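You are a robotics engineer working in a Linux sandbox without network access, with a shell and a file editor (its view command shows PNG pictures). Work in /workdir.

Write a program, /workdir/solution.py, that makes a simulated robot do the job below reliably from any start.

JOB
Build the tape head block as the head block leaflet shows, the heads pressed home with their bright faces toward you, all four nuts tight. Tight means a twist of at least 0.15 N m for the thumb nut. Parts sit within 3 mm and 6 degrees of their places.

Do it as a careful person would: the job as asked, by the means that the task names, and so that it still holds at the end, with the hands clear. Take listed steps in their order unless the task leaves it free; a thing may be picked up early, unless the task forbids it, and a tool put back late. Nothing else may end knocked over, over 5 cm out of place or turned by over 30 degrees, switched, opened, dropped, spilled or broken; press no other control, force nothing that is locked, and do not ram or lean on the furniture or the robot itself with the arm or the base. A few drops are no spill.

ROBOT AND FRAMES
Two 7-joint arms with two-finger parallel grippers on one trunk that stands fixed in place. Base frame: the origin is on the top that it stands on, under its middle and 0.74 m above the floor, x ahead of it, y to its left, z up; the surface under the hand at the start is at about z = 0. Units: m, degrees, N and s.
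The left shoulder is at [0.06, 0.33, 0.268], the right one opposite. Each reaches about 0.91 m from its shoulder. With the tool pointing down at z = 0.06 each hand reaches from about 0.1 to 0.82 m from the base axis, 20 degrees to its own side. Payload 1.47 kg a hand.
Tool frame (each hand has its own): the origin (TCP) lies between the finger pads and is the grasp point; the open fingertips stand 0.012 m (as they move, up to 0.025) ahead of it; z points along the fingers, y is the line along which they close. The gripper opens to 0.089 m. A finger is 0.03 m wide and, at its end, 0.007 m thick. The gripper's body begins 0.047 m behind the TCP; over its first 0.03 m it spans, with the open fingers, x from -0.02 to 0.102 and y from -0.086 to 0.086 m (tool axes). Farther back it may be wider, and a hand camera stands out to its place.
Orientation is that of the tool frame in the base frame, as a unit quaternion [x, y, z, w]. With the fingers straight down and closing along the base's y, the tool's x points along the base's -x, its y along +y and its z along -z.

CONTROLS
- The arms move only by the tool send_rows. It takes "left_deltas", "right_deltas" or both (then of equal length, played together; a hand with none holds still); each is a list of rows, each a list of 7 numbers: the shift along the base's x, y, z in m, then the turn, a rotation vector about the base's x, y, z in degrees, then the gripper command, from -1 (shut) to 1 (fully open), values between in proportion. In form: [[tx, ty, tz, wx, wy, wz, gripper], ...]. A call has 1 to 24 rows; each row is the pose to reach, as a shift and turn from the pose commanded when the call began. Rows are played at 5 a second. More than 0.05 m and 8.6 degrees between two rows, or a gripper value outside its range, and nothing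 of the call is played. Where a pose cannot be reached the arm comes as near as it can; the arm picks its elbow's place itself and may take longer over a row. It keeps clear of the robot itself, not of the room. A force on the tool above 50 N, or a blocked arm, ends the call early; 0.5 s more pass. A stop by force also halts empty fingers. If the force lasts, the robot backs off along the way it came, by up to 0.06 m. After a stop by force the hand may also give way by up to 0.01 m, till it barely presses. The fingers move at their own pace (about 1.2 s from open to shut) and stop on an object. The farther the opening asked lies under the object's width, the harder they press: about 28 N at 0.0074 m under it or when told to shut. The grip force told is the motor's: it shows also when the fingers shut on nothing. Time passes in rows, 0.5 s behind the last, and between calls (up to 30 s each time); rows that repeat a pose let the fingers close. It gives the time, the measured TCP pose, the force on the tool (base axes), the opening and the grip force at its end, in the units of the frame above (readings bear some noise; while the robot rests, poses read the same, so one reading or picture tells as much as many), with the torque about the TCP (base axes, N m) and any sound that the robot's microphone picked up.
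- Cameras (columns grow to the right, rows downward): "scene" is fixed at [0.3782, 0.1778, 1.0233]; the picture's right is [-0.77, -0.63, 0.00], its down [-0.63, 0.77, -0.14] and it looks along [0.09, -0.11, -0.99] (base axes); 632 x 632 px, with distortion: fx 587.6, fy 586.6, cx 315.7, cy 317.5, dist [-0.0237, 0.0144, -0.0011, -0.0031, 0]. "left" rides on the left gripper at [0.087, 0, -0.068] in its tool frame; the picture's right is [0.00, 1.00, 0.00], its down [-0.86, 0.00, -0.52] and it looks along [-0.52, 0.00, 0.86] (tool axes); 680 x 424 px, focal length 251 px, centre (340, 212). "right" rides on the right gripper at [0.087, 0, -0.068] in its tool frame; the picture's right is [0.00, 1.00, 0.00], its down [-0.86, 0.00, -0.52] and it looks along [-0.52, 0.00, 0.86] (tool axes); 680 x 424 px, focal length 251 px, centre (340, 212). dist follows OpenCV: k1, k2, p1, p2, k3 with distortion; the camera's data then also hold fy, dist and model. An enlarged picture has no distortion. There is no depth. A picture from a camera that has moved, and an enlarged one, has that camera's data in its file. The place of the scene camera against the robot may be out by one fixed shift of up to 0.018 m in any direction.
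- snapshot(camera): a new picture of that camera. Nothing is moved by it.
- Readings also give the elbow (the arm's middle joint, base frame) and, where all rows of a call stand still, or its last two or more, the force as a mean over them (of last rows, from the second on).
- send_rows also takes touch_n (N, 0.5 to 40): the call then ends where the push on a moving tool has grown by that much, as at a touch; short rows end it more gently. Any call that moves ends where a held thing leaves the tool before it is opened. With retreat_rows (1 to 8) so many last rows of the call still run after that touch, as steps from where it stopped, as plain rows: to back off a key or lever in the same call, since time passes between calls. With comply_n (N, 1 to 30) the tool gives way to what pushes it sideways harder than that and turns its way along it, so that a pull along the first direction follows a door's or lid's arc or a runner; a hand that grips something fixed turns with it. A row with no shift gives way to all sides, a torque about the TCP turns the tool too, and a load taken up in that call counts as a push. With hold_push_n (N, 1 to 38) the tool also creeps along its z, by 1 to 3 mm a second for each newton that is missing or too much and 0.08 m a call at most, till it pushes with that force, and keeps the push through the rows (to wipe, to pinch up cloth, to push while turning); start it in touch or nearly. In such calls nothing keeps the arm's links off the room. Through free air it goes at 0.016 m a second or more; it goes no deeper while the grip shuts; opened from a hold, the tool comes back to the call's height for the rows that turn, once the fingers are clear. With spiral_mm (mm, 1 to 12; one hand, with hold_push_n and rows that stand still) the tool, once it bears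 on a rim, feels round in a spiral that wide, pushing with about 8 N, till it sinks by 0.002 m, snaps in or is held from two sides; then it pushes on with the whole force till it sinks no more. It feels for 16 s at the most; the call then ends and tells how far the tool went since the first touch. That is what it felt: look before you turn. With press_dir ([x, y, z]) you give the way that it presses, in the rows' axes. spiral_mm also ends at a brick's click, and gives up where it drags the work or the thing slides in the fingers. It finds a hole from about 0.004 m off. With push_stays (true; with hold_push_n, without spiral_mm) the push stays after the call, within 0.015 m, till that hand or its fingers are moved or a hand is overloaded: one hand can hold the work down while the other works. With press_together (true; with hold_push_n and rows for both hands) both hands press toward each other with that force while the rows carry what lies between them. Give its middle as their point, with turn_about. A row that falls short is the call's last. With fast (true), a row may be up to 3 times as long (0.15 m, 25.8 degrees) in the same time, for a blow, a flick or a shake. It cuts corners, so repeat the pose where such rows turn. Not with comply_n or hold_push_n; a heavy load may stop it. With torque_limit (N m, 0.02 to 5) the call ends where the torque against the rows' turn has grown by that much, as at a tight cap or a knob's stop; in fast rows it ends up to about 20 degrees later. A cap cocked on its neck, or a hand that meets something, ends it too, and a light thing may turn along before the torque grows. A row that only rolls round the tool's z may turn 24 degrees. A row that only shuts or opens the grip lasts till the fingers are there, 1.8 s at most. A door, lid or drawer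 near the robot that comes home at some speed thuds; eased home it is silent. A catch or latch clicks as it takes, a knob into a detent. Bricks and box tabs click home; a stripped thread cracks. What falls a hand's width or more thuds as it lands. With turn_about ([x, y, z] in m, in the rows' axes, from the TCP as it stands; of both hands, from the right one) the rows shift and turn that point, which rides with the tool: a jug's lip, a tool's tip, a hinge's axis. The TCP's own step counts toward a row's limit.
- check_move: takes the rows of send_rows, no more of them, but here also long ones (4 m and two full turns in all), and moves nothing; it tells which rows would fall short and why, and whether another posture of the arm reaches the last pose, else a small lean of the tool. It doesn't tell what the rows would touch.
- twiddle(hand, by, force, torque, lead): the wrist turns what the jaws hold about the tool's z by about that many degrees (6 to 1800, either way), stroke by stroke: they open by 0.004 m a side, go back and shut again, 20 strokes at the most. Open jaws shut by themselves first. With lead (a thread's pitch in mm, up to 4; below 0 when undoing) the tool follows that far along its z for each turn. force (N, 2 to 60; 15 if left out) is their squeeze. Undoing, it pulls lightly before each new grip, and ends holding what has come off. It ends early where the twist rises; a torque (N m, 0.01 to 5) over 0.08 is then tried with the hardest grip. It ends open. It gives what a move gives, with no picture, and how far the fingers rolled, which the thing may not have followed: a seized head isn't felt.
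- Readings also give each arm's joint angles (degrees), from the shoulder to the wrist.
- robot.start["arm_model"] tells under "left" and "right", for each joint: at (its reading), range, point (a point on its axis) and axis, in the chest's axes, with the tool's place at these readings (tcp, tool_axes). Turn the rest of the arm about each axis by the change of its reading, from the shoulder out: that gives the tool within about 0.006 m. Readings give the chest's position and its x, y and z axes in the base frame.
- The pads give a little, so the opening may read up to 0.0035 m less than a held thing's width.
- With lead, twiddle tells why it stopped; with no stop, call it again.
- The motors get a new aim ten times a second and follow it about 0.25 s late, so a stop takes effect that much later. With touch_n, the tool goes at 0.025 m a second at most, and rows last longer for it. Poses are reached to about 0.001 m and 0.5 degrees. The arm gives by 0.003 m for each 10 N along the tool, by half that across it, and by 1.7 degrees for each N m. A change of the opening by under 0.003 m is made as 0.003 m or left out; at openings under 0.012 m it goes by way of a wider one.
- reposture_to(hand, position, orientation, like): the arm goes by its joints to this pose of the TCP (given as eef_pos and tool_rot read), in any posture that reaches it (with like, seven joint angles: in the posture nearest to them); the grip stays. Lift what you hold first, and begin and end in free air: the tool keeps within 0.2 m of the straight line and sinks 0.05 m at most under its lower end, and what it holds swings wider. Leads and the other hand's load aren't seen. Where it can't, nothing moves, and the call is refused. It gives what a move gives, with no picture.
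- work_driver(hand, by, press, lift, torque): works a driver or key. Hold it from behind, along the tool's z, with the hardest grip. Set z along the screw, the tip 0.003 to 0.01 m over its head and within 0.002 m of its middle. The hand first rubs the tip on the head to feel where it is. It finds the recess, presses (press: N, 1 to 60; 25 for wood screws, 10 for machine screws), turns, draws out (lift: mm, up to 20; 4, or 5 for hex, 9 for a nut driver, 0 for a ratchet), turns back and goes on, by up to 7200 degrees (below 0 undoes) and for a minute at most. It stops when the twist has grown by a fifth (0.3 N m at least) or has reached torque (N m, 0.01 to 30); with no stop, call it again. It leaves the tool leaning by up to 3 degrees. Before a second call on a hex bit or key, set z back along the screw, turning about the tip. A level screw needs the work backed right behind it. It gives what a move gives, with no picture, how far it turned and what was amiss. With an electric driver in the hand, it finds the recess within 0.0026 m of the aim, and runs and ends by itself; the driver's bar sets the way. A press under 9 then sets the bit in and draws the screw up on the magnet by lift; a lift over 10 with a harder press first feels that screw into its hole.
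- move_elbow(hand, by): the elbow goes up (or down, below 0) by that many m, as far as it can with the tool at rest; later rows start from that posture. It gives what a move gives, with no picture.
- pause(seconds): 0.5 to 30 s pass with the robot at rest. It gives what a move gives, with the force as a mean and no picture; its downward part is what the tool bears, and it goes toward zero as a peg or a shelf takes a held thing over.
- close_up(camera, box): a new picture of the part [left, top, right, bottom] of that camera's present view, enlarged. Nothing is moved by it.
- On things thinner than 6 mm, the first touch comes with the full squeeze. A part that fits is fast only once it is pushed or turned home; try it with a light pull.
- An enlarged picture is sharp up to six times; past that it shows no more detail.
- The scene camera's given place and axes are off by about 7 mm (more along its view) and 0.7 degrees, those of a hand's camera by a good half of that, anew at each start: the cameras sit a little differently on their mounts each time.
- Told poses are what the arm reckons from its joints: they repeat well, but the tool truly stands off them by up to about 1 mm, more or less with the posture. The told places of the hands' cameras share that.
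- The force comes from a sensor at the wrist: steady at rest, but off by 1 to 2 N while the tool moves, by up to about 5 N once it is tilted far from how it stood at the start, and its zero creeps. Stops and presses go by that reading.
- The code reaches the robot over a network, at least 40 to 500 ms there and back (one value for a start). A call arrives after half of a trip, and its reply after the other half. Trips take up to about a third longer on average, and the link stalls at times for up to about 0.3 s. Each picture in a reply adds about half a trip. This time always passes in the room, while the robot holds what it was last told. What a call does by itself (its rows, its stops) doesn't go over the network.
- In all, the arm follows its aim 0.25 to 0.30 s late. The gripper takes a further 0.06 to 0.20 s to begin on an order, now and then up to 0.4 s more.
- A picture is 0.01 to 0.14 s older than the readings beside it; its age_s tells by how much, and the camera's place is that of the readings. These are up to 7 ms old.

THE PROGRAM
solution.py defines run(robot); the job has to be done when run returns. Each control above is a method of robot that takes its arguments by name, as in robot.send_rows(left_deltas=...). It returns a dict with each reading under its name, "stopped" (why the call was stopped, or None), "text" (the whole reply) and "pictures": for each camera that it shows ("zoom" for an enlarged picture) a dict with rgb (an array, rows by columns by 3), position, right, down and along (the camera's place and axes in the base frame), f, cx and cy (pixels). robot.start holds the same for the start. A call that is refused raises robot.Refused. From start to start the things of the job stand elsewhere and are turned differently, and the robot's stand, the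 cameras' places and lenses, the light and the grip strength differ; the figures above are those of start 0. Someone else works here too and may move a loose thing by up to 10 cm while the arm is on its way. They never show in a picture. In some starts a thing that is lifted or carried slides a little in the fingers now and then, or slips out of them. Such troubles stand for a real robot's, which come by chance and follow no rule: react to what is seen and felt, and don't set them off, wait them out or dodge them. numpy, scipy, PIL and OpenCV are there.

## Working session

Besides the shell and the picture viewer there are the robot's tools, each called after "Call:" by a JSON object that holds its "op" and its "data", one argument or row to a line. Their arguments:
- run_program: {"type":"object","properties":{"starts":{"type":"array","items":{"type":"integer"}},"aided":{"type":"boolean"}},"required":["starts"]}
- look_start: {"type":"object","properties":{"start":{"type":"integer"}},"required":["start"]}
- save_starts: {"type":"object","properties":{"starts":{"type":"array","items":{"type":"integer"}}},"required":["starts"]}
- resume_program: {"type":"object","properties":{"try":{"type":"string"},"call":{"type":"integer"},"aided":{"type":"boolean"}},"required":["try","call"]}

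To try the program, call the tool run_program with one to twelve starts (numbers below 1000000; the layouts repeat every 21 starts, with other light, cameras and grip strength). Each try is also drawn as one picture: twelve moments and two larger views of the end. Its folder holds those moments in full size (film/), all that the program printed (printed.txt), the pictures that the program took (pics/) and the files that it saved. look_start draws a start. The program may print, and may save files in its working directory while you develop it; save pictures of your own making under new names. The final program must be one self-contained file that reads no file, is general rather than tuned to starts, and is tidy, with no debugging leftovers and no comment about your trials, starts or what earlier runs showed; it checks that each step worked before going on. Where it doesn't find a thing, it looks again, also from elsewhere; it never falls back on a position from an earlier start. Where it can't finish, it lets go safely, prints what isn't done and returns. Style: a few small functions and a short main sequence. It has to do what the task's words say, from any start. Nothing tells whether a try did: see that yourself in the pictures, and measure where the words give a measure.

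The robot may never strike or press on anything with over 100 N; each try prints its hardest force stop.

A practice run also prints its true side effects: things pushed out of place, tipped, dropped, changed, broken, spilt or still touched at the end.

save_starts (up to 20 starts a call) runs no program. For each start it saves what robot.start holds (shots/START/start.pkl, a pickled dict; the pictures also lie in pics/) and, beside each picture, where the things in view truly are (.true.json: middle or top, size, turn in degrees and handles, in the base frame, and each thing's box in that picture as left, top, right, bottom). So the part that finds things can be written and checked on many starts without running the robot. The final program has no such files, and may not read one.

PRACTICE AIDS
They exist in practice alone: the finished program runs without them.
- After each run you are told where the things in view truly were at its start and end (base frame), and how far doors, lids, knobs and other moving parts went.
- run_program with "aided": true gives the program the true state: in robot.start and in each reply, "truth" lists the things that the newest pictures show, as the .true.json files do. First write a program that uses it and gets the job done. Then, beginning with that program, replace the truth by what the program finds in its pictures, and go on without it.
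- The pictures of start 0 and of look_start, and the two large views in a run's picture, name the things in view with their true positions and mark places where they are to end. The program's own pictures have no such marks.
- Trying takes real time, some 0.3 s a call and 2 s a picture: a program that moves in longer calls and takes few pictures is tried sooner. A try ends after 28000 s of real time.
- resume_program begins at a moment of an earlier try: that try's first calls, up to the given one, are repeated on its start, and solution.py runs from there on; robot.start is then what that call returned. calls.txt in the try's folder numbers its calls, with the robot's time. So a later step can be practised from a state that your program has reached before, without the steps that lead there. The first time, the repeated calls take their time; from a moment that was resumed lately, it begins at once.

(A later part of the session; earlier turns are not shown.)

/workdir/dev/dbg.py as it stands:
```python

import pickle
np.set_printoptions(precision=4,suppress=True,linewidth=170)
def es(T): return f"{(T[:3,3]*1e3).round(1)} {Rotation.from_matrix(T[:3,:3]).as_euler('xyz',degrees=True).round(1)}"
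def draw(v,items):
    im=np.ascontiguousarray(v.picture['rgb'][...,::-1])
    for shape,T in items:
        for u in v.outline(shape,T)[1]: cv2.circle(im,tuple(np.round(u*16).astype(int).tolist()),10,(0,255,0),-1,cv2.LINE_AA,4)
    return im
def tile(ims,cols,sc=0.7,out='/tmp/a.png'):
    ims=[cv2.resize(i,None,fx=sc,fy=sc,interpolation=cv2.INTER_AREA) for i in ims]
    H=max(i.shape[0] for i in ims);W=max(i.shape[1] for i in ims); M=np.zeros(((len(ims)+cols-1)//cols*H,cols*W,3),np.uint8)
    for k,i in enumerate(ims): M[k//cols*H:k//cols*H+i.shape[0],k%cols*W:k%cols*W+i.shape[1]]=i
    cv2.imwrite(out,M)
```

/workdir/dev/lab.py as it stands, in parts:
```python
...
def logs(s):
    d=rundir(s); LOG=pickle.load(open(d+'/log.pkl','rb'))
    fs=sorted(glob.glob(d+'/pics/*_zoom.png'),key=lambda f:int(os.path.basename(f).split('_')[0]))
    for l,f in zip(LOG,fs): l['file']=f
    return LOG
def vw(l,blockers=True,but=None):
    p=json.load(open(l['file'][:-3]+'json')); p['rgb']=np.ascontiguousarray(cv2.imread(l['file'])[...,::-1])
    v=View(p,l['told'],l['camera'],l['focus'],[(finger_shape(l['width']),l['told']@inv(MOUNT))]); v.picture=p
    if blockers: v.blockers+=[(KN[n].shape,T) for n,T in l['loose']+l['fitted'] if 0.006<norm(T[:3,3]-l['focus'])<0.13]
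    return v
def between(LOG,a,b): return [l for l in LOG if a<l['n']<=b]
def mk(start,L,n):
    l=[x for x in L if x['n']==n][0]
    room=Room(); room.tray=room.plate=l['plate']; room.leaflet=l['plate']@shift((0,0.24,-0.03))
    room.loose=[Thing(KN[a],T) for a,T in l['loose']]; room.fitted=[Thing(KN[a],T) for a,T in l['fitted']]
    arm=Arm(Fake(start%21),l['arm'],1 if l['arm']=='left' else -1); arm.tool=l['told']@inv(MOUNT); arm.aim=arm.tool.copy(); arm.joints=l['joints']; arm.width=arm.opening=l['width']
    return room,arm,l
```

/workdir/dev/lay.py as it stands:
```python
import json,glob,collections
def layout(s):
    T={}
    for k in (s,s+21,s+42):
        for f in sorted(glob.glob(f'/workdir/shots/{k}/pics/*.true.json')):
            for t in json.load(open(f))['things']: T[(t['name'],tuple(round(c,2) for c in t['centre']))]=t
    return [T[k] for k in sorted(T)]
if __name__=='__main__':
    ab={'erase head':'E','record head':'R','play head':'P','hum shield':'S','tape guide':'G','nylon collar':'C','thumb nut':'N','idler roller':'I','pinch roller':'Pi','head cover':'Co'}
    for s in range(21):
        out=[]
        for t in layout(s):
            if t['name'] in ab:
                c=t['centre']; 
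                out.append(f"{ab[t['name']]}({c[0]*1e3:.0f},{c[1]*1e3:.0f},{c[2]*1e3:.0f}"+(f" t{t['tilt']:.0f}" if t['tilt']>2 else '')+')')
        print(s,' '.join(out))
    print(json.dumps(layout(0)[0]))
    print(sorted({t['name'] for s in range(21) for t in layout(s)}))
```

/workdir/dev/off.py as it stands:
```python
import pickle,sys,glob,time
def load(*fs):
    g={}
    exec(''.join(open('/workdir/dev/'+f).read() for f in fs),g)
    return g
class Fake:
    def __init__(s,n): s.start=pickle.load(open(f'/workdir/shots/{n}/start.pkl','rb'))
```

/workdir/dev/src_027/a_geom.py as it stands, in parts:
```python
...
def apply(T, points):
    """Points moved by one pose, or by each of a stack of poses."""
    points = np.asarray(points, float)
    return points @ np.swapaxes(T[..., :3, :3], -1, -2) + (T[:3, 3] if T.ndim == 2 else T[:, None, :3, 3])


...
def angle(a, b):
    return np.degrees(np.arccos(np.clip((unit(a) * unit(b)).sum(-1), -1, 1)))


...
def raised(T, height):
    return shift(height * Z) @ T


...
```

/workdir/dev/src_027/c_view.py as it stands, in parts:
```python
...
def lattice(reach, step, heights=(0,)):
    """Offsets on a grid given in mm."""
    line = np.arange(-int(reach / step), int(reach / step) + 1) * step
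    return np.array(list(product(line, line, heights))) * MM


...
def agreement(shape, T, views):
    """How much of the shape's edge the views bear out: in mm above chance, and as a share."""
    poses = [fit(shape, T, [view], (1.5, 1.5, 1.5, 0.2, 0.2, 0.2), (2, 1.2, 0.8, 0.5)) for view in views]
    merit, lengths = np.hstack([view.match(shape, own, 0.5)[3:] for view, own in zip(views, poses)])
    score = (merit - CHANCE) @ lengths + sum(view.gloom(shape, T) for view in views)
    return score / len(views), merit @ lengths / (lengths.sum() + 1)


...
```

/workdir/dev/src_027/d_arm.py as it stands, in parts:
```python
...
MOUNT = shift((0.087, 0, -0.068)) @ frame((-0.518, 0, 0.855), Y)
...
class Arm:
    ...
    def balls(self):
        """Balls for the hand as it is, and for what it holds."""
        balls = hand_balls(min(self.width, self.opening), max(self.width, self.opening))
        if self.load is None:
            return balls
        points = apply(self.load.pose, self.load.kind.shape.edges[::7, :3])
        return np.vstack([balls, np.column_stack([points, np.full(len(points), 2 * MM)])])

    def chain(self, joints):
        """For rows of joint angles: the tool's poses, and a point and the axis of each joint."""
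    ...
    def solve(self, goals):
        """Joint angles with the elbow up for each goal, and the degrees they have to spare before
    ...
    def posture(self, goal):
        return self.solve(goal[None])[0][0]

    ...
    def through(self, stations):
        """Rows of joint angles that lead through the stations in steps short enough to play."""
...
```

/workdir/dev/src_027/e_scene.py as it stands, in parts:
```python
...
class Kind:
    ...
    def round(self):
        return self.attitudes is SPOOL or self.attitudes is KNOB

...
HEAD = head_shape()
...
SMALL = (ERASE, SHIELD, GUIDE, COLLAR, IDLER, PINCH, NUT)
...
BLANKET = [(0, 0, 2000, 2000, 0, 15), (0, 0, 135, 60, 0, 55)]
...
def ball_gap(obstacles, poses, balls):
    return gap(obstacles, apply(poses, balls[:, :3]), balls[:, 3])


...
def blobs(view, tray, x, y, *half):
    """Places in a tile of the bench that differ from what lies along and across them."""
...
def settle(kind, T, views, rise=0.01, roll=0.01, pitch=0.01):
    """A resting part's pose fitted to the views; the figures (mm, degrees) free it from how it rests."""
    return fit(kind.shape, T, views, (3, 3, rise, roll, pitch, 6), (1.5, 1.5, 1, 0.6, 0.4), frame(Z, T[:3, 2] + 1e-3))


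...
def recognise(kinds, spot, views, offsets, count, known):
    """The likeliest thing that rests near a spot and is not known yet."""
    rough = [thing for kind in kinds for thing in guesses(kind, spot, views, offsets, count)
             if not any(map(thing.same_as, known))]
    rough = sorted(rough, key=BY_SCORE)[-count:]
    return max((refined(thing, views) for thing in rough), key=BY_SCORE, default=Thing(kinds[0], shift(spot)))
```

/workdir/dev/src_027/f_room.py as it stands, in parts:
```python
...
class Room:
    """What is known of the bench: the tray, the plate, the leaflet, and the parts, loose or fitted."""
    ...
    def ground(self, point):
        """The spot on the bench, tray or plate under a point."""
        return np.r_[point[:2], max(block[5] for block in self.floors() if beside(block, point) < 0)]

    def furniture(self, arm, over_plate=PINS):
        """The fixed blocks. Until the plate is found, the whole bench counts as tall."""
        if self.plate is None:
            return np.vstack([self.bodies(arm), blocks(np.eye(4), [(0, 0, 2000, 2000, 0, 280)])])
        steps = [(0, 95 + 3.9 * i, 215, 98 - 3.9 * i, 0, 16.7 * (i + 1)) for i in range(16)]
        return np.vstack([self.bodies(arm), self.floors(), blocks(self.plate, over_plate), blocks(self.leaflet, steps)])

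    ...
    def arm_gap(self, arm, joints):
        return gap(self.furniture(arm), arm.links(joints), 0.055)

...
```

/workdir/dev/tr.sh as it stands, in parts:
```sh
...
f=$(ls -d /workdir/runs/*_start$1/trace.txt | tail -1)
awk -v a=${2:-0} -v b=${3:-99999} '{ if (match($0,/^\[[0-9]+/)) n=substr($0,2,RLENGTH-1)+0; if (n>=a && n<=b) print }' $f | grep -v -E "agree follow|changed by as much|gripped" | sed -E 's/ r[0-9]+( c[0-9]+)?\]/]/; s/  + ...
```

```bash
cd /workdir/dev; grep -v -E "agree|  see |no free way|three sides" /workdir/runs/027_start299/trace.txt | sed -E 's/ r[0-9]+ c[0-9]+//; s/  +/ /g; s/out of reach, approached as far as the arm can//; s/ \(1 is at the shoulder\)//' | cut -c1-230 | head -50; grep -n -m3 "no free way" /workdir/runs/027_start299/trace.txt
```

```text
[70 124s] kit [464.5 -6.8 29.5] [ 0. 0. -179.9] [ 480.7 -233.1 0.3] [ 0. -0. -178.7] [0.4, -1.3, -0.1]
[330 956s] ? left hand : row 3 (row 3: the arm would meet the other arm; short by 0.007 m and 3.0 degrees) [62.9, 6.0, 17.9, 117.5, -2.2, 56.6, -133.4]
[330 956s] again [ 141.5 -151.7 184.5] [-179.8 0.1 144.6] -> [ 93.6 -162.5 166.3] [-180. 0. 120.] [63.0, 6.0, 18.0, 118.0, -2.0, 57.0, -133.0] [[86.0, 8.0, 0.0, 117.0, 0.0, 54.0, -154.0]]
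[331 958s] ? left hand : row 2 (row 2: the arm would meet the other arm; short by 0.013 m and 6.0 degrees) [62.9, 6.1, 17.9, 117.4, -2.1, 56.5, -133.3]
[331 958s] UNTWIST left [63.0, 6.0, 18.0, 117.0, -2.0, 56.0, -133.0] [80.0, 6.0, 0.0, 117.0, 0.0, 57.0, -135.0] [ 141.5 -151.9 184.4] [-179.8 0.1 144.7]
[332 959s] ? left hand : row 1 (row 1: the arm would meet the other arm; short by 0.015 m and 0.0 degrees) [62.9, 6.0, 17.9, 117.3, -2.1, 56.7, -133.3]
[333 960s] ? left hand : row 1 (row 1: the arm would meet the other arm; short by 0.015 m and 0.0 degrees) [62.9, 6.0, 17.9, 117.4, -2.1, 56.7, -133.3]
[334 960s] ? left hand : row 1 (row 1: the arm would meet the other arm; short by 0.015 m and 0.0 degrees) [62.9, 6.0, 17.9, 117.4, -2.1, 56.7, -133.3]
[335 961s] ? left hand : row 1 (row 1: the arm would meet the other arm; short by 0.015 m and 0.0 degrees) [62.9, 6.0, 17.9, 117.4, -2.1, 56.7, -133.3]
[336 962s] ? left hand : row 1 (row 1: the arm would meet the other arm; short by 0.015 m and 0.0 degrees) [62.9, 6.0, 17.9, 117.4, -2.1, 56.7, -133.3]
[337 966s] untwisted [32.0, -13.0, 0.0, 114.0, 0.0, 79.0, 32.0] [410.1 109.4 327.2] [179.9 -0.1 0.1]
[337 966s] again [410.1 109.4 327.2] [179.9 -0.1 0.1] -> [ 93.6 -162.5 166.3] [-180. 0. 120.] [32.0, -13.0, 0.0, 114.0, 0.0, 79.0, 32.0] [[86.0, 8.0, 0.0, 117.0, 0.0, 54.0, -154.0]]
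[339 974s] ? left hand : row 11 (row 11: the arm would meet the other arm; short by 0.007 m and 4.0 degrees) [57.2, 6.4, 24.0, 117.2, -3.3, 57.0, -132.0]
[339 974s] again [ 140.8 -151.9 184.7] [180. 0.1 145.1] -> [ 93.6 -162.5 166.3] [-180. 0. 120.] [57.0, 6.0, 24.0, 117.0, -3.0, 57.0, -132.0] [[86.0, 8.0, 0.0, 117.0, 0.0, 54.0, -154.0]]
[340 976s] ? left hand : row 2 (row 2: the arm would meet the other arm; short by 0.013 m and 6.0 degrees) [57.2, 6.4, 24.0, 117.2, -3.3, 57.0, -131.9]
[340 976s] ! the left hand did not get where it was sent
[356 1020s] stock missing ['record head'] 14
[356 1020s] PICK erase head right cost 6.3 w22/22 tilt 30 camz -0.50 s 4 d 2.5 put 60
[367 1053s] follow erase head [712.2, -97.4, 20.4] t90 y-24
[370 1060s] gripped 22.0 [4.0, 0.0, 21.7] [11.0, 46.0, 5.0, 88.0, 40.0, 34.0, 97.0]
[379 1077s] > send_rows {'touch_n': 2.5} stopped in row 10 (right hand): the force on the tool changed by as much as was asked F [0.0, 0.0, 0.0]
[379 1077s] short 5.5
[403 1114s] PICK erase head left cost -3.5 w22/22 tilt 0 camz -0.00 s -0 d 5.0 put None
[415 1141s] follow erase head [563.4, 224.3, 19.2] t0 y90
[418 1147s] gripped 22.0 [0.0, -0.0, 19.5] [17.0, 25.0, -5.0, 118.0, 3.0, 37.0, 10.0]
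[420 1153s] > send_rows {} stopped in row 15 (left hand): the held thing left the tool F [1.0, 1.0, -0.0]
[420 1153s] ! stopped in row 15 (left hand): the held thing left the tool
Trying again: stopped in row 15 (left hand): the held thing left the tool.
[431 1180s] plate [464.5 -6.8 29.5] [ 0. 0. -179.9]
[491 1409s] ? left hand : row 11 (row 11: the arm would meet the robot's body; short by 0.017 m and 8.0 degrees) [130.1, -28.1, 2.9, 108.4, -11.4, 110.3, -44.5]
[491 1409s] again [-82.8 104.2 434.3] [-178.1 16.1 -173.7] -> [ -40.8 -187.4 127.8] [180. -45. 0.] [130.0, -28.0, 3.0, 108.0, -11.0, 110.0, -44.0] [[117.0, 33.0, 0.0, 95.0, -40.0, 80.0, 134.0]]
[492 1410s] ? left hand : row 2 (row 2: the arm would meet the robot's body; short by 0.015 m and 7.0 degrees) [130.1, -28.1, 2.9, 108.4, -11.4, 110.3, -44.6]
[492 1410s] UNTWIST left [130.0, -28.0, 3.0, 108.0, -11.0, 110.0, -45.0] [134.0, -28.0, 0.0, 108.0, -12.0, 110.0, -43.0] [-82.7 104.3 434.2] [-178.1 16.1 -173.8]
[498 1416s] > reposture_to {'position': [0.41, 0.1101, 0.3281], 'orientation': [1.0, 0.0, 0.0, 0.0], 'like': [32.149965841160686, -12.779801022360065, 0.0, 113.99521089067683, -0.00013066879586931036, 78.79085963267005, 32.1521012
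[498 1416s] untwisted [126.0, -28.0, -1.0, 109.0, -10.0, 113.0, -44.0] [-42.8 94.7 427. ] [ 177.7 16.5 -166.2]
[498 1416s] again [-42.8 94.7 427. ] [ 177.7 16.5 -166.2] -> [ -40.8 -187.4 127.8] [180. -45. 0.] [126.0, -28.0, -1.0, 109.0, -10.0, 113.0, -44.0] [[117.0, 33.0, 0.0, 95.0, -40.0, 80.0, 134.0]]
[498 1416s] stock missing ['record head'] 14
[498 1416s] PICK erase head left cost 9.9 w30/30 tilt 5 camz -0.08 s -4 d 2.5 put 15
[498 1416s] stock missing ['record head'] 14
[498 1416s] PICK erase head left cost 9.9 w30/30 tilt 5 camz -0.08 s 0 d 2.5 put 15
[498 1416s] stock missing ['record head'] 14
[498 1416s] PICK erase head left cost 10.6 w30/30 tilt 5 camz -0.08 s -0 d 5.0 put 15
[498 1416s] stock missing ['record head'] 14
[498 1416s] PICK erase head left cost 10.8 w30/30 tilt 5 camz -0.08 s 0 d 2.5 put 15
[498 1416s] stock missing ['record head'] 14
[498 1416s] PICK erase head left cost 10.9 w30/30 tilt 5 camz -0.08 s 4 d 2.5 put 15
[498 1416s] stock missing ['record head'] 14
[498 1416s] PICK erase head left cost 11.6 w30/30 tilt 5 camz -0.08 s 0 d 2.5 put 15
[498 1416s] stock missing ['record head'] 14
[498 1416s] PICK erase head left cost 11.6 w30/30 tilt 5 camz -0.08 s 8 d 2.5 put 15
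27:[307 865s r1730 c246]   ! there is no free way for the left hand
28:[307 865s r1730 c246]   ! there is no free way for the left hand
29:[307 865s r1731 c246]   ! there is no free way for the left hand
```

```bash
cd /workdir/dev; sed -n '/DONE pinch/,$p' /workdir/runs/027_start305/trace.txt | grep -E 'twiddle|DONE thumb|Trying|PICK thumb|pushed|plate|\?|out of' | sed -E "s/ r[0-9]+ c[0-9]+//; s/\{'by': 1080, 'force': 15, //; s/, 'lead': 1.0\}//; s/the twist at the wrist rose to the torque asked for/TORQUE/; s/  +/ /g; s/fingers rolled: //; s/'torque': //; s/ cost.*//; s/out of reach, approached as far as the arm can//; s/ \(1 is at the shoulder\)//" | cut -c1-170; grep -h "twiddle" /workdir/runs/027*/trace.txt | grep -o "stopped: [a-z ,]*" | sort | uniq -c
```

```text
[729 1764s] PICK thumb nut left
[741 1870s] > twiddle 0.25 1080.0 | strokes: 7 F [-0.0, 0.0, 0.0]
[743 1874s] > send_rows {'touch_n': 5} left hand : row 6 (row 6: joint 7 at its end; short by 0.0 m and 10.0 degrees) | stopped in row 6 (left hand): the force on the too
[743 1874s] pushed [-3.2, 2.0, -0.1]
Trying again: the thumb nut is not home.
[764 1922s] plate [465.4 -9. 28.9] [ -0. -0. 179.3]
[767 1931s] PICK thumb nut left
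[774 2017s] > twiddle 0.25 1070.0 | strokes: 7 F [-0.0, 0.0, -0.0]
[778 2099s] > twiddle 0.25 270.0 | strokes: 9 F [-0.0, -0.0, -0.0]
[781 2117s] > twiddle 0.25 21.0 | strokes: 2 | stopped: TORQUE F [-0.0, -0.0, -0.0]
[793 2143s] DONE thumb nut
[793 2143s] PICK thumb nut left
[808 2250s] > twiddle 0.25 1080.0 | strokes: 7 F [-0.0, -0.0, -0.0]
[811 2258s] ? left hand : row 2 (row 2: joint 7 at its end; short by 0.0 m and 5.0 degrees) [-19.2, 91.8, 103.2, 115.6, -85.2, 103.1, -175.4]
[812 2320s] > twiddle 0.25 880.0 | strokes: 6 F [-0.0, -0.0, -0.0]
[814 2323s] > send_rows {'touch_n': 5} left hand : row 4 (row 4: joint 7 at its end; short by 0.001 m and 6.0 degrees) | stopped in row 4 (left hand): the force on the to
[815 2351s] > twiddle 0.25 2.0 | strokes: 5 | stopped: the arm has no room for the strokes F [-0.0, -0.0, -0.0]
[817 2354s] ? left hand : row 1 (row 1: joint 7 at its end; short by 0.001 m and 7.0 degrees) [-20.2, 83.1, 98.6, 115.2, -79.5, 95.7, -176.4]
[818 2381s] > twiddle 0.23 2.0 | strokes: 5 | stopped: the arm has no room for the strokes F [-0.0, -0.0, 0.0]
[820 2383s] ? left hand : row 1 (row 1: joint 7 at its end; short by 0.001 m and 7.0 degrees) [-20.2, 83.1, 98.6, 115.2, -79.5, 95.7, -176.4]
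[821 2411s] > twiddle 0.21 2.0 | strokes: 5 | stopped: the arm has no room for the strokes F [-0.0, -0.0, -0.0]
[823 2413s] ? left hand : row 1 (row 1: joint 7 at its end; short by 0.001 m and 7.0 degrees) [-20.2, 83.1, 98.6, 115.2, -79.5, 95.7, -176.4]
[824 2441s] > twiddle 0.19 2.0 | strokes: 5 | stopped: the arm has no room for the strokes F [-0.0, 0.0, -0.0]
[826 2443s] ? left hand : row 1 (row 1: joint 7 at its end; short by 0.001 m and 7.0 degrees) [-20.2, 83.2, 98.5, 115.2, -79.5, 95.6, -176.4]
[826 2443s] pushed [0.8, -0.9, 1.9]
Trying again: the thumb nut is not home.
[849 2490s] plate [465.4 -9. 28.9] [ -0. -0. 179.3]
[852 2497s] PICK thumb nut left
[859 2577s] > twiddle 0.25 627.0 | strokes: 7 | stopped: TORQUE F [0.0, 0.0, -0.0]
[869 2601s] DONE thumb nut
[869 2601s] PICK thumb nut right
[888 2703s] > twiddle 0.25 970.0 | strokes: 6 F [0.0, 0.0, -1.0]
[891 2769s] > twiddle 0.25 970.0 | strokes: 6 F [0.0, 0.0, -0.0]
[894 2808s] > twiddle 0.25 216.0 | strokes: 4 | stopped: TORQUE F [0.0, 0.0, -0.0]
[894 2808s] pushed [0.4, -0.1, 1.3]
[913 2835s] DONE thumb nut
[913 2835s] PICK thumb nut right
[931 2930s] > twiddle 0.25 1080.0 | strokes: 7 F [0.0, 1.0, 0.0]
[934 2937s] ? right hand : row 2 (row 2: the arm would meet the robot's body; short by 0.0 m and 3.0 degrees) [124.7, 62.1, -88.1, 122.9, 67.1, 73.4, 175.5]
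[935 2999s] > twiddle 0.25 880.0 | strokes: 6 F [0.0, 1.0, 0.0]
[937 3002s] ? right hand : row 3 (row 3: the arm would meet the robot's body; short by 0.0 m and 4.0 degrees) [124.7, 61.8, -87.8, 122.8, 66.7, 73.0, 175.2]
[938 3046s] > twiddle 0.25 185.0 | strokes: 5 | stopped: TORQUE F [0.0, 0.0, 0.0]
[938 3046s] pushed [-0.1, -0.3, -0.9]
[958 3074s] DONE thumb nut
      4 stopped: the arm has no room for the strokes 
     43 stopped: the twist at the wrist rose to the torque asked for 
```

```bash
cd /workdir/dev; grep -E "  see " /workdir/runs/027_start299/trace.txt | sed -E 's/ r[0-9]+ c[0-9]+//; s/  +/ /g' | cut -c1-100 | head -42; grep "reposture_to" /workdir/runs/027_start299/trace.txt | sed -E 's/.*\]\}//' | cut -c1-300; grep -h "see record" /workdir/runs/025_start278/trace.txt | head -3; grep -h "would meet" /workdir/runs/02[2-7]*/trace.txt | grep -v "'touch_n'" | sed -E 's/.*\? (left|right).*would meet ([^;]*);.*\) /\1 \2 /' | cut -c1-80 | sort | uniq -c | sort -rn | head -20
```

```text
[74 133s] see head cover [464.2, -127.4, 27.9] t0 y90 402 0.88
[80 151s] see head cover [464.7, -126.4, 26.9] t1 y-90 399 0.88
[103 249s] see pinch roller [204.5, 43.1, 17.1] t0 y46 89 0.74
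[112 273s] see play head [472.8, 99.8, 10.9] t90 y-71 72 0.78
[124 307s] see idler roller [787.7, -88.5, 17.6] t0 y49 126 0.92
[131 331s] see record head [791.8, 72.9, 22.5] t90 y105 25 0.55
[140 365s] see hum shield [179.4, -93.0, 23.3] t0 y95 94 0.83
[153 405s] see erase head [711.9, -96.8, 20.4] t90 y-24 53 0.70
[160 426s] see tape guide [266.6, -87.0, 25.5] t0 y137 90 0.94
[167 451s] see tape guide [644.5, -11.5, 25.7] t0 y173 89 0.94
[177 477s] see thumb nut [814.1, -29.4, 16.6] t0 y-0 50 0.81
[186 506s] see thumb nut [672.9, -170.4, 16.4] t0 y36 52 0.83
[197 542s] see thumb nut [356.6, -187.8, 17.1] t0 y34 58 0.88
[208 575s] see thumb nut [156.1, 64.4, 16.7] t0 y72 53 0.84
[216 604s] see nylon collar [724.0, -165.1, 15.7] t0 y48 51 0.91
[225 633s] see nylon collar [220.4, -50.8, 15.6] t0 y45 46 0.86
[235 659s] see thumb nut [818.0, -189.0, 16.9] t90 y0 10 0.49
[243 680s] see erase head [763.9, -193.0, 18.9] t0 y0 12 0.49
[254 707s] see nylon collar [762.0, -189.8, 11.4] t51 y1 4 0.55
[263 729s] see thumb nut [813.1, -189.0, 16.3] t90 y1 13 0.52
[276 764s] see nylon collar [93.2, 282.3, 8.0] t90 y31 -4 0.35
[296 837s] see nylon collar [254.4, 95.1, 17.8] t90 y33 -20 0.15
[307 865s] see nylon collar [67.6, 96.9, 18.9] t90 y-0 -20 0.12
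[324 934s] see nylon collar [595.1, -56.5, 8.8] t90 y88 -7 0.31
[346 990s] see nylon collar [95.6, -191.6, 5.5] t90 y90 -14 0.26
[356 1020s] see nylon collar [762.2, -190.3, 11.0] t51 y-0 3 0.54
[403 1114s] see erase head [563.3, 223.7, 19.2] t0 y92 68 0.84
[443 1219s] see nylon collar [420.5, -105.7, 16.3] t0 y156 3 0.45
[452 1246s] see erase head [517.3, -6.5, 40.5] t89 y161 55 0.75
[460 1277s] see nylon collar [512.0, -103.8, 19.2] t0 y-1 -1 0.39
[479 1350s] see nylon collar [252.1, 95.7, 18.5] t90 y22 -20 0.15
[489 1378s] see nylon collar [68.0, 97.0, 21.2] t90 y2 -19 0.13
 stops so far: 1 | stopped (left hand): the arm was blocked (arm near the robot's body) F [-2.0, 1.0, -0.0]
[128 331s r801 c102]   see record head [792.1, 72.7, 19.9] t90 y99 err [1.1, -1.0, -3.1] true t99 y100.0 37 0.61
[326 834s r1757 c196]   see record head [568.9, 224.1, 9.8] t90 y-105 err [0.7, -1.0, -0.2] true t90 y-105.0 68 0.76
[346 882s r1835 c208]   see record head [539.9, 245.0, 10.1] t90 y-124 err [0.6, -1.7, -0.9] true t90 y-124.0 83 0.81
      5 left the other arm [52.0, 30.2, 37.9, 82.0, 171.7, -63.6, -114.7]
      4 left the other arm [62.9, 6.0, 17.9, 117.4, -2.1, 56.7, -133.3]
      3 left the other arm [47.2, 60.6, 70.8, 80.0, 123.7, -77.7, -49.4]
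      2 left the robot's body [-175.0, 31.0, 130.1, 146.0, 165.9, -67.5, -130.4]
      2 left the other arm [76.4, 40.5, 9.8, 76.8, 174.7, -62.4, -63.1]
      2 left the other arm [61.3, 40.3, 34.5, 73.7, 168.0, -81.5, -129.9]
      2 left the other arm [57.2, 42.7, 41.7, 85.1, 153.2, -57.9, -36.0]
      2 left the other arm [51.7, 29.7, 37.0, 85.7, 172.2, -59.6, -107.0]
      1 right the robot's body [125.2, 62.2, -88.4, 123.0, 66.8, 73.3, 175.3]
      1 right the robot's body [124.9, 62.1, -88.1, 122.6, 66.4, 73.4, 175.1]
      1 right the robot's body [124.7, 62.1, -88.1, 122.9, 67.1, 73.4, 175.5]
      1 right the robot's body [124.7, 61.8, -87.8, 122.8, 66.7, 73.0, 175.2]
      1 right the robot's body [123.3, 62.0, -92.4, 128.1, 66.0, 74.5, 175.2]
      1 right the robot's body [123.3, 61.5, -92.4, 128.1, 65.6, 74.2, 175.3]
      1 left the robot's body [130.1, -28.1, 2.9, 108.4, -11.4, 110.3, -44.6]
      1 left the robot's body [130.1, -28.1, 2.9, 108.4, -11.4, 110.3, -44.5]
      1 left the robot's body [-88.0, 23.5, 114.3, 135.4, 164.6, -69.2, -60.4]
      1 left the robot's body [-75.7, 28.6, 125.7, 143.3, 161.5, -69.7, -147.3]
      1 left the robot's body [-175.1, 31.1, 130.1, 146.0, 165.9, -67.5, -130.4]
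      1 left the robot's body [-173.5, 25.1, 148.1, 148.7, 175.2, -65.6, -143.1]
```

```bash
cd /workdir/dev; grep -hE "  see " /workdir/runs/02[0-7]*/trace.txt | awk '$(NF-1)>15 && $NF<0.62' | sed -E 's/^\[[^]]*\] +see //' | cut -c1-120; cat > k28.py <<'E'
from lab import *
L=logs(299)
vs=[vw(l) for l in between(L,124,131) if l['by']=='look_round']; print(len(vs))
spot=np.r_[vs[0].focus[:2],0.0095]; print(vs[0].focus)
t=recognise(SMALL,spot,vs,lattice(20,1.5,range(-10,13,2)),16,[]); print(t.kind.name,es(t.pose),t.score,t.share)
T=t.pose
for i in range(3):
    T=settle(t.kind,T,vs,3,8,8); print(es(T),angle(T[:3,2],Z),agreement(HEAD,T,vs))
tile([draw(v,[(HEAD,P)]) for P in (t.pose,T) for v in vs],3,0.7)
for l in L:
    if l['by']=='scan' and norm(l['focus'][:2]-spot[:2])<0.2:
        v=vw(l,False); tray=l['plate']; x,y=apply(inv(tray),l['focus'])[:2]; half=(0.105,0.18) if y>-0.1 else (0.18,0.105)
        room=Room(); room.tray=room.plate=tray
        for p in blobs(v,tray,x,y,*half):
            if norm(p[:2]-spot[:2])<0.04:
                r=recognise(SMALL,room.ground(p),[v],lattice(18,1.2),4,[]); print(l['n'],(room.ground(p)*1e3).round(),r.kind.name,round(r.score),round(r.share,2))
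E
./py k28.py
```

```text
head cover [469.6, -126.1, 21.2] t0 y90 err [4.6, -1.1, -5.8] true t0 y180.0 26 0.44
head cover [465.4, 74.5, 26.7] t0 y90 err [0.4, 199.5, -0.3] true t0 y180.0 36 0.44
erase head [694.0, 22.0, 23.0] t90 y-1 err [-1.9, -2.0, 0.0] true t100 y0.0 25 0.55
head cover [460.7, -33.3, 69.4] t0 y93 err [-5.3, -0.3, -0.6] true t3 y-180.0 78 0.51
pinch roller [360.8, 25.8, 49.3] t0 y85 err [0.8, -0.2, -0.7] true t0 y79.0 45 0.58
pinch roller [359.0, 24.7, 49.9] t0 y74 err [-1.0, -1.3, -0.1] true t0 y-23.0 54 0.61
hum shield [565.2, 186.1, 12.5] t0 y57 err [-2.8, -1.9, -1.5] true t0 y56.0 25 0.47
erase head [569.1, 222.2, 13.7] t90 y75 err [2.9, 0.2, 3.7] true t90 y-106.0 29 0.55
record head [636.4, 58.7, 12.3] t90 y-179 err [-194.6, 2.7, -7.7] true t90 y-38.0 16 0.49
erase head [544.1, 173.9, 10.4] t90 y-108 err [6.3, -2.8, -0.6] true t90 y84.0 17 0.49
erase head [545.6, 174.2, 10.7] t90 y-98 err [3.6, -1.3, -0.3] true t90 y94.0 20 0.51
erase head [545.5, 172.5, 5.2] t90 y59 err [-2.0, -0.5, -5.8] true t90 y60.0 16 0.49
head cover [467.6, -38.1, 58.2] t6 y-86 err [2.6, -5.1, -7.8] true t0 y180.0 40 0.47
erase head [695.9, 21.6, 23.1] t90 y-3 err [0.2, -2.4, 0.1] true t100 y0.0 23 0.54
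erase head [696.5, 21.7, 22.1] t0 y-1 err [0.5, -6.3, -4.9] true t100 y0.0 26 0.56
hum shield [383.2, 39.8, 42.9] t90 y-54 err [-36.8, 68.8, -1.1] true t0 y168.0 25 0.48
record head [792.1, 72.7, 19.9] t90 y99 err [1.1, -1.0, -3.1] true t99 y100.0 37 0.61
erase head [695.6, 21.6, 23.7] t90 y-4 24 0.54
erase head [696.2, 21.5, 23.0] t0 y-0 23 0.54
erase head [696.5, 22.4, 22.5] t90 y-91 30 0.58
erase head [700.2, 22.0, 22.9] t90 y-1 30 0.58
erase head [585.8, 223.6, 9.8] t90 y0 20 0.51
record head [636.7, 59.2, 11.6] t90 y180 16 0.49
record head [791.8, 72.9, 22.5] t90 y105 25 0.55
record head [635.0, 60.8, 11.3] t90 y180 19 0.51
record head [638.5, 60.5, 11.8] t90 y-180 16 0.49
thumb nut [815.9, -185.5, 24.5] t90 y2 16 0.54
3
[0.7904 0.0717 0.0205]
record head [791.8  72.9  22.5] [ 90.    0.3 104.9] 25.08564417804023 0.5468925263146968
[790.6  72.6  21.9] [ 96.9  -0.8 100.7] 96.88614842350918 (np.float64(61.47489263663926), np.float64(0.7557737517904828))
[789.9  72.6  21.9] [100.4  -1.5 100.8] 100.36791225169131 (np.float64(70.2246788017873), np.float64(0.8116045318907477))
[789.9  72.6  21.9] [100.4  -1.5 100.7] 100.35914031689246 (np.float64(69.75915818219131), np.float64(0.8088498128742848))
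92 [790.  72.   9.] record head 66 0.77
288 [790.  72.   9.] record head 46 0.65
471 [790.  72.   9.] record head 48 0.66
471 [756.  54.  21.] thumb nut 18 0.67
```

View /tmp/a.png

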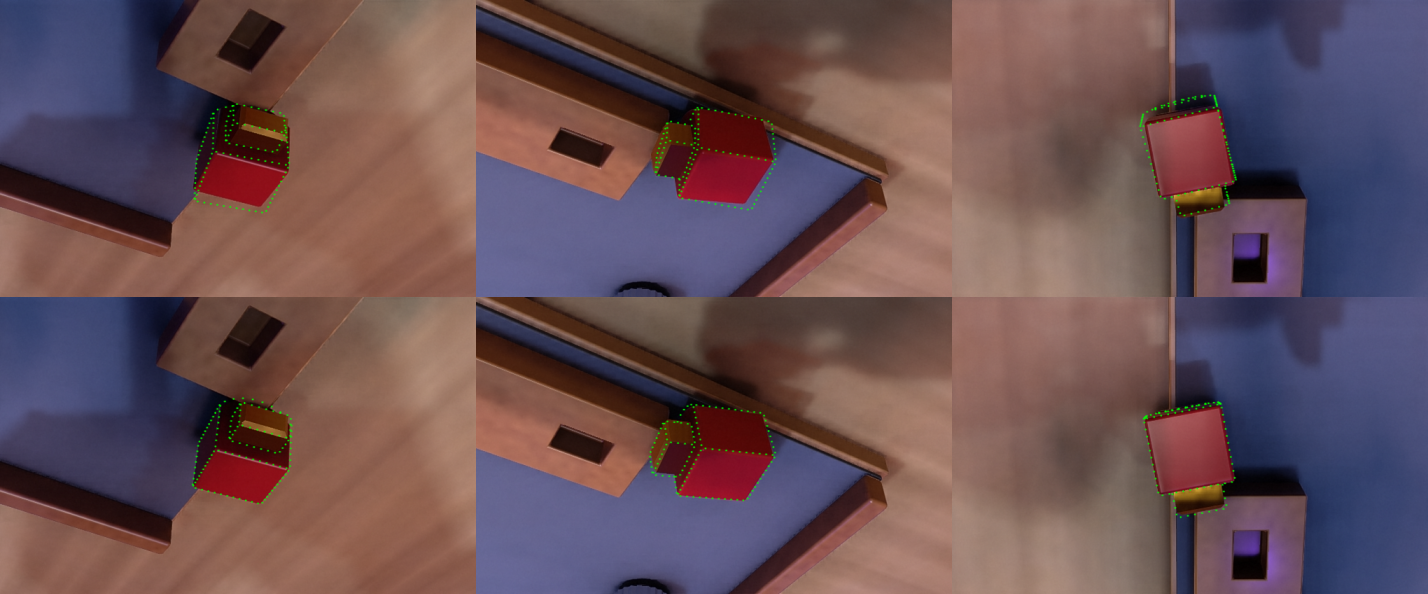

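```bash
cd /workdir/dev; cat > k29.py <<'E'
from lab import *
L=logs(299)
for l in between(L,296,346)+between(L,479,500): print(l['n'],l['by'],es(l['told']@inv(MOUNT)),l['joints'].round().tolist())
room,arm,l=mk(299,L,307)
for lift in (0,0.06,0.16,0.25):
    st,ease=arm.solve(raised(arm.aim,lift)[None]); j=arm.through([st[0],arm.posture(arm.hub)]); T=arm.chain(j)[0]
    print(lift,ease.round(),(ball_gap(room.furniture(arm,BLANKET),T,arm.balls())*1e3).round(),(room.arm_gap(arm,j)*1e3).round())
import pickle,collections
R=[]
for f in sorted(glob.glob('/workdir/runs/02[57]*/log.pkl')):
    if '278' in f or '288' in f: continue
    for l in pickle.load(open(f,'rb')):
        T=l['told']@inv(MOUNT); side=1 if l['arm']=='left' else -1
        w=T[:3,3]-0.2*T[:3,2]
        R.append((l['by'],l['arm'],*T[:3,3],*w,l['joints'][0],norm(T[:2,3]),norm(w[:2]),norm(T[:2,3]-(0.06,-0.33*side)),norm(w[:2]-(0.06,-0.33*side))))
for by in ('follow','look_round','scan'):
    A=np.array([r[2:] for r in R if r[0]==by]); print(by,len(A))
    for nm,c in (('x',0),('wrist x',3),('r',7),('wrist r',8),('other',9),('wrist other',10)): print('  ',nm,(np.percentile(A[:,c],[0,0.5,1,2,5])*1e3).round())
E
./py k29.py
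```

```text
299 look_round [127.1 116.8 140.9] [179.8  14.9  -0.1] [64.0, -41.0, -4.0, 166.0, 12.0, 63.0, 55.0]
303 look_round [-44.  170.8  64.8] [179.9 -44.8 -29.9] [149.0, -12.0, 12.0, 166.0, -35.0, 63.0, 156.0]
307 look_round [-80.8 116.5 189.4] [-179.7   15.   179.9] [153.0, -35.0, -18.0, 152.0, -21.0, 75.0, -33.0]
310 look_round [-16.1 120.6 198.5] [179.6  14.9 150. ] [152.0, -57.0, -22.0, 161.0, -32.0, 81.0, -62.0]
313 look_round [ 57.  124.8 225.6] [-179.6    0.1  120.2] [148.0, -78.0, -36.0, 157.0, -36.0, 96.0, -106.0]
318 look_round [606.8 -54.7 110.3] [179.7  15.   29.8] [33.0, 56.0, -6.0, 52.0, 18.0, 81.0, 55.0]
321 look_round [ 560.  -102.4  107.6] [-180.    14.7 -120. ] [40.0, 50.0, 9.0, 64.0, -22.0, 72.0, -66.0]
324 look_round [576.3 -62.  114.6] [-179.9    0.2   90.1] [53.0, 44.0, -24.0, 76.0, 18.0, 64.0, 118.0]
327 look_round [ 145.1 -181.1  109.5] [179.6  15.   30. ] [65.0, 15.0, 11.0, 120.0, 17.0, 41.0, 93.0]
344 look_round [ 131.9 -168.2  108.5] [-179.8   15.    60.1] [56.0, 10.0, 24.0, 130.0, 12.0, 29.0, 129.0]
346 look_round [ 152.9 -178.2  166.6] [-180.    -0.    29.7] [58.0, 13.0, 23.0, 112.0, -6.0, 56.0, 114.0]
481 look_round [125.9 117.3 140.1] [-179.8   15.1   -0. ] [60.0, -40.0, 0.0, 166.0, 15.0, 63.0, 53.0]
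485 look_round [-44.3 170.7  65.5] [179.4 -45.1 -29.3] [149.0, -12.0, 12.0, 166.0, -35.0, 63.0, 157.0]
489 look_round [-80.2 115.8 189. ] [-179.9   14.8  179.9] [154.0, -35.0, -19.0, 152.0, -21.0, 75.0, -33.0]
0 [17.] [ 42.  27.   4. -20. -44. -50. -45. -53. -73. -54. -35. -32. -10.  13.  38.  50.  50.  50.  50.  50.  50.  50.  50.  50.  50.  50.] [ 34.  35.  36.  22.   1. -20. -42. -63. -71. -54. -32. -11.  11.  31.  46.  47.  48.  49.  50.  50.  50.  50.  50.  50.  50.  50.]
0.06 [25.] [ 50.  27.   4. -19. -43. -50. -43. -51. -69. -55. -31. -30. -13.  10.  35.  50.  50.  50.  50.  50.  50.  50.  50.  50.  50.  50.] [ 32.  33.  33.  23.   2. -19. -40. -60. -69. -54. -33. -11.  10.  30.  45.  46.  47.  48.  49.  50.  50.  50.  50.  50.  50.  50.]
0.16 [29.] [ 50.  28.   5. -19. -42. -49. -43. -50. -69. -56. -32. -31. -14.   9.  34.  50.  50.  50.  50.  50.  50.  50.  50.  50.  50.  50.] [ 33.  33.  34.  23.   3. -18. -39. -59. -70. -56. -34. -13.   8.  29.  45.  46.  47.  48.  49.  50.  50.  50.  50.  50.  50.  50.]
0.25 [28.] [ 50.  28.   5. -18. -40. -46. -46. -52. -74. -57. -37. -34. -13.  10.  36.  50.  50.  50.  50.  50.  50.  50.  50.  50.  50.  50.] [ 37.  38.  39.  23.   2. -19. -41. -62. -75. -57. -36. -15.   6.  26.  47.  49.  49.  50.  50.  50.  50.  50.  50.  50.  50.  50.]
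follow 557
   x [107. 109. 111. 127. 192.]
   wrist x [108. 110. 115. 138. 192.]
   r [108. 112. 125. 149. 206.]
   wrist r [108. 122. 134. 150. 205.]
   other [224. 243. 254. 267. 305.]
   wrist other [225. 242. 254. 267. 305.]
look_round 3101
   x [-81. 116. 132. 155. 204.]
   wrist x [-167.  114.  129.  154.  202.]
   r [ 98. 141. 153. 173. 221.]
   wrist r [121. 149. 161. 175. 214.]
   other [171. 244. 265. 287. 334.]
   wrist other [172. 219. 245. 265. 340.]
scan 204
   x [189. 190. 198. 214. 215.]
   wrist x [137. 147. 173. 234. 242.]
   r [195. 197. 198. 221. 222.]
   wrist r [145. 148. 231. 244. 248.]
   other [312. 313. 313. 313. 315.]
   wrist other [276. 328. 328. 329. 330.]
```

```bash
cd /workdir/dev; t(){ grep -E "$2" /workdir/runs/027_start$1/trace.txt | sed -E 's/ r[0-9]+ c[0-9]+//; s/  +/ /g; s/stopped in row [0-9]+ //; s/ camz.* put/ put/' | cut -c1-95; }; t 295 "see |PICK|Trying|stock|DONE|follow" | awk '{n=substr($1,2)+0; if (n>0) k=n; if (k>100 && k<900) print}' | grep -v -E "see (thumb|nylon|tape|idler|pinch|hum).* 0\.[6-9][0-9]$"
```

```text
[126 331s] see record head [795.2, 71.9, 20.6] t90 y-96 61 0.77
[143 388s] see play head [793.0, 11.1, 20.4] t90 y-73 61 0.76
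[169 468s] see erase head [695.6, 21.6, 23.7] t90 y-4 24 0.54
[195 548s] see erase head [696.2, 21.5, 23.0] t0 y-0 23 0.54
[216 613s] see erase head [764.6, -193.2, 19.1] t0 y-0 6 0.44
[247 701s] see nylon collar [830.2, -191.8, 5.7] t90 y85 10 0.52
[256 729s] see erase head [696.5, 22.4, 22.5] t90 y-91 30 0.58
[256 729s] stock missing [] 15
[256 729s] PICK erase head left cost 10.4 w30/30 tilt 8 put -15
[259 746s] follow erase head [696.3, 21.7, 22.5] t90 y-90
Trying again: the jaws did not close on the erase head.
[285 808s] see nylon collar [637.3, 66.5, 21.7] t90 y8 -5 0.34
[293 829s] see erase head [700.2, 22.0, 22.9] t90 y-1 30 0.58
[293 829s] stock missing [] 15
[293 829s] PICK erase head right cost 7.0 w22/22 tilt 30 put 60
[303 857s] follow erase head [700.0, 21.0, 22.9] t90 y-0
[341 919s] see erase head [585.8, 223.6, 9.8] t90 y0 20 0.51
Trying again: the erase head is not where it was set down.
[370 985s] see erase head [589.8, 223.2, 9.9] t90 y91 64 0.80
[370 985s] stock missing [] 15
[370 985s] PICK erase head left cost 5.0 w22/22 tilt 30 put 60
[372 998s] follow erase head [589.3, 223.2, 9.9] t90 y91
[390 1038s] see erase head [566.7, 165.5, 19.4] t0 y-14 71 0.80
[390 1038s] PICK erase head left cost -3.0 w22/22 tilt 0 put None
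[392 1046s] follow erase head [566.8, 166.0, 19.4] t0 y-15
[411 1090s] DONE erase head
[411 1090s] PICK record head left cost 5.1 w22/22 tilt 30 put 60
[414 1098s] follow record head [796.7, 70.1, 20.6] t90 y-98
Trying again: (left hand): the held thing left the tool.
[443 1167s] see record head [578.5, 188.9, 10.8] t90 y-32 62 0.69
[443 1167s] stock missing [] 14
[443 1167s] PICK record head left cost 6.5 w22/22 tilt 30 put 60
[446 1182s] follow record head [578.1, 188.2, 10.8] t90 y-30
[463 1223s] see record head [564.8, 162.1, 19.0] t0 y151 69 0.81
[463 1223s] PICK record head left cost -3.4 w22/22 tilt 0 put None
[467 1235s] follow record head [564.1, 161.7, 19.0] t0 y150
[487 1283s] DONE record head
[487 1283s] PICK play head left cost 5.1 w22/22 tilt 30 put 60
[491 1297s] follow play head [793.2, 9.6, 20.4] t90 y-77
[511 1339s] see erase head [553.7, 144.3, 9.7] t90 y61 -17 0.30
Trying again: the play head is not where it was set down.
[530 1393s] see play head [544.0, 126.0, 10.4] t90 y-28 61 0.74
[530 1393s] stock missing [] 13
[530 1393s] PICK play head left cost 9.2 w22/22 tilt 30 put 60
[532 1404s] follow play head [544.1, 126.6, 10.4] t90 y-29
[550 1444s] see play head [564.9, 163.8, 19.3] t0 y-29 74 0.82
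[550 1444s] PICK play head left cost -3.1 w22/22 tilt 0 put None
[552 1450s] follow play head [565.4, 163.9, 19.3] t0 y-30
[571 1500s] DONE play head
[571 1500s] PICK hum shield left cost 5.5 w28/28 tilt 15 put -15
[573 1506s] follow hum shield [103.8, 9.1, 23.2] t0 y61
[589 1543s] PICK hum shield left cost -3.1 w28/28 tilt 0 put None
[591 1554s] follow hum shield [425.8, 162.5, 13.5] t0 y75
[611 1598s] DONE hum shield
[611 1598s] PICK nylon collar left cost -2.7 w18/18 tilt 0 put None
[614 1611s] follow nylon collar [247.6, -42.8, 16.0] t0 y146
[634 1657s] DONE nylon collar
[634 1657s] PICK nylon collar left cost 4.5 w18/18 tilt 6 put 45
[636 1661s] follow nylon collar [534.4, 87.7, 10.4] t39 y178
[653 1700s] PICK nylon collar left cost -2.8 w18/18 tilt 0 put None
[655 1706s] follow nylon collar [566.5, 162.8, 5.9] t0 y60
[676 1755s] DONE nylon collar
[676 1755s] PICK tape guide left cost -3.2 w18/18 tilt 0 put None
[680 1769s] follow tape guide [276.3, -108.1, 25.6] t0 y154
[699 1809s] DONE tape guide
[699 1809s] PICK tape guide left cost 6.3 w18/18 tilt 15 put 60
[701 1816s] follow tape guide [539.0, -222.2, 9.0] t90 y-0
[720 1861s] PICK tape guide left cost -3.4 w18/18 tilt 0 put None
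[722 1868s] follow tape guide [567.6, 167.6, 15.7] t0 y46
[740 1913s] DONE tape guide
[740 1913s] PICK head cover left cost -3.5 w38/38 tilt 0 put None
[742 1919s] follow head cover [465.7, -126.4, 27.1] t0 y-90
[761 1957s] DONE head cover
[761 1957s] PICK idler roller right cost 5.1 w38/38 tilt 15 put 15
[769 1979s] follow idler roller [761.4, -149.5, 17.8] t0 y73
[804 2035s] PICK idler roller left cost -2.3 w38/38 tilt 0 put None
[814 2058s] follow idler roller [565.7, 164.2, 7.6] t0 y87
[833 2095s] DONE idler roller
[833 2095s] PICK pinch roller left cost -2.1 w42/42 tilt 0 put None
[836 2105s] follow pinch roller [205.7, 44.0, 18.5] t0 y5
Trying again: (left hand): the held thing left the tool.
[861 2163s] stock missing [] 5
[861 2163s] PICK pinch roller left cost 5.4 w42/42 tilt 35 put -15
[863 2176s] follow pinch roller [320.6, 38.3, 30.8] t50 y-90
[878 2210s] PICK pinch roller left cost -2.5 w42/42 tilt 0 put None
[881 2227s] follow pinch roller [425.4, 162.9, 8.3] t0 y100
```

```bash
cd /workdir/dev; t(){ grep -E "$2" /workdir/runs/027_start$1/trace.txt | sed -E 's/ r[0-9]+ c[0-9]+//; s/  +/ /g; s/stopped in row [0-9]+ //; s/ camz.* put/ put/' | cut -c1-95; }; t 301 "see |PICK|Trying|stock|DONE|follow" | grep -B22 -A8 "no nylon"; echo; t 294 "see |PICK|Trying|stock|DONE|follow|gripped" | grep -B4 -A6 "jaws did not"
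```

```text
[411 1091s] PICK nylon collar left cost -2.4 w18/18 tilt 0 put None
[413 1100s] follow nylon collar [231.6, -9.7, 15.0] t0 y117
[432 1137s] DONE nylon collar
[432 1137s] PICK nylon collar right cost -0.7 w18/18 tilt 0 put None
[443 1159s] follow nylon collar [711.1, -172.5, 14.9] t0 y125
Trying again: (right hand): the held thing left the tool.
[481 1249s] see nylon collar [514.4, -101.7, 18.1] t0 y50 1 0.41
[489 1277s] see nylon collar [442.6, -90.1, 42.9] t55 y180 -8 0.40
[508 1341s] see thumb nut [777.6, -188.2, 18.1] t90 y180 8 0.48
[516 1358s] see thumb nut [814.6, -187.3, 17.2] t90 y0 13 0.51
[523 1383s] see tape guide [766.4, 55.5, 18.1] t90 y0 1 0.40
[532 1407s] see nylon collar [781.0, -189.3, 2.3] t0 y156 5 0.45
[540 1434s] see nylon collar [489.9, 45.3, 32.0] t90 y91 9 0.50
[554 1467s] see nylon collar [116.8, 336.1, 5.3] t90 y-1 -7 0.32
[564 1490s] see nylon collar [94.4, 285.9, 6.1] t90 y50 -7 0.32
[588 1565s] see nylon collar [436.8, 109.0, 18.0] t90 y-1 -17 0.18
[596 1592s] see nylon collar [648.7, 108.1, 19.3] t90 y21 -16 0.20
[606 1619s] see nylon collar [629.5, 60.3, 20.2] t90 y94 -1 0.38
[614 1646s] see nylon collar [699.7, 50.4, 19.7] t90 y91 -2 0.37
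[621 1666s] see erase head [637.9, 49.4, 10.8] t90 y-0 7 0.44
[621 1666s] stock missing ['nylon collar'] 9
[629 1690s] see nylon collar [367.5, 30.2, 49.0] t90 y58 -1 0.39
Trying again: no nylon collar can be found.
[648 1741s] see nylon collar [578.3, -11.0, 38.2] t90 y17 37 0.84
[648 1741s] stock missing [] 10
[648 1741s] PICK nylon collar left cost 8.2 w18/18 tilt 0 put 60
[651 1758s] follow nylon collar [578.5, -10.7, 38.2] t90 y18
[672 1802s] see nylon collar [567.4, 167.7, 5.2] t0 y11 49 0.89
[672 1802s] PICK nylon collar left cost -2.5 w18/18 tilt 0 put None
[675 1810s] follow nylon collar [567.7, 167.5, 5.2] t0 y11
[693 1845s] DONE nylon collar

[446 1150s] gripped 28.0 [0.0, 0.0, 18.6] [50.0, 10.0, 22.0, 140.0, -8.0, 30.0, -37.0]
[461 1180s] DONE hum shield
[461 1180s] PICK nylon collar left cost -2.4 w18/18 tilt 0 put None
[463 1189s] follow nylon collar [262.9, 1.5, 15.3] t0 y123
Trying again: the jaws did not close on the nylon collar.
[488 1245s] see nylon collar [192.5, -51.2, 15.5] t0 y96 47 0.87
[488 1245s] stock missing [] 11
[488 1245s] PICK nylon collar left cost -2.3 w18/18 tilt 0 put None
[490 1261s] follow nylon collar [192.7, -51.1, 15.5] t0 y96
[493 1267s] gripped 17.6 [-0.8, -0.0, 21.8] [56.0, 9.0, 14.0, 143.0, -5.0, 28.0, 5.0]
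[508 1295s] DONE nylon collar
```

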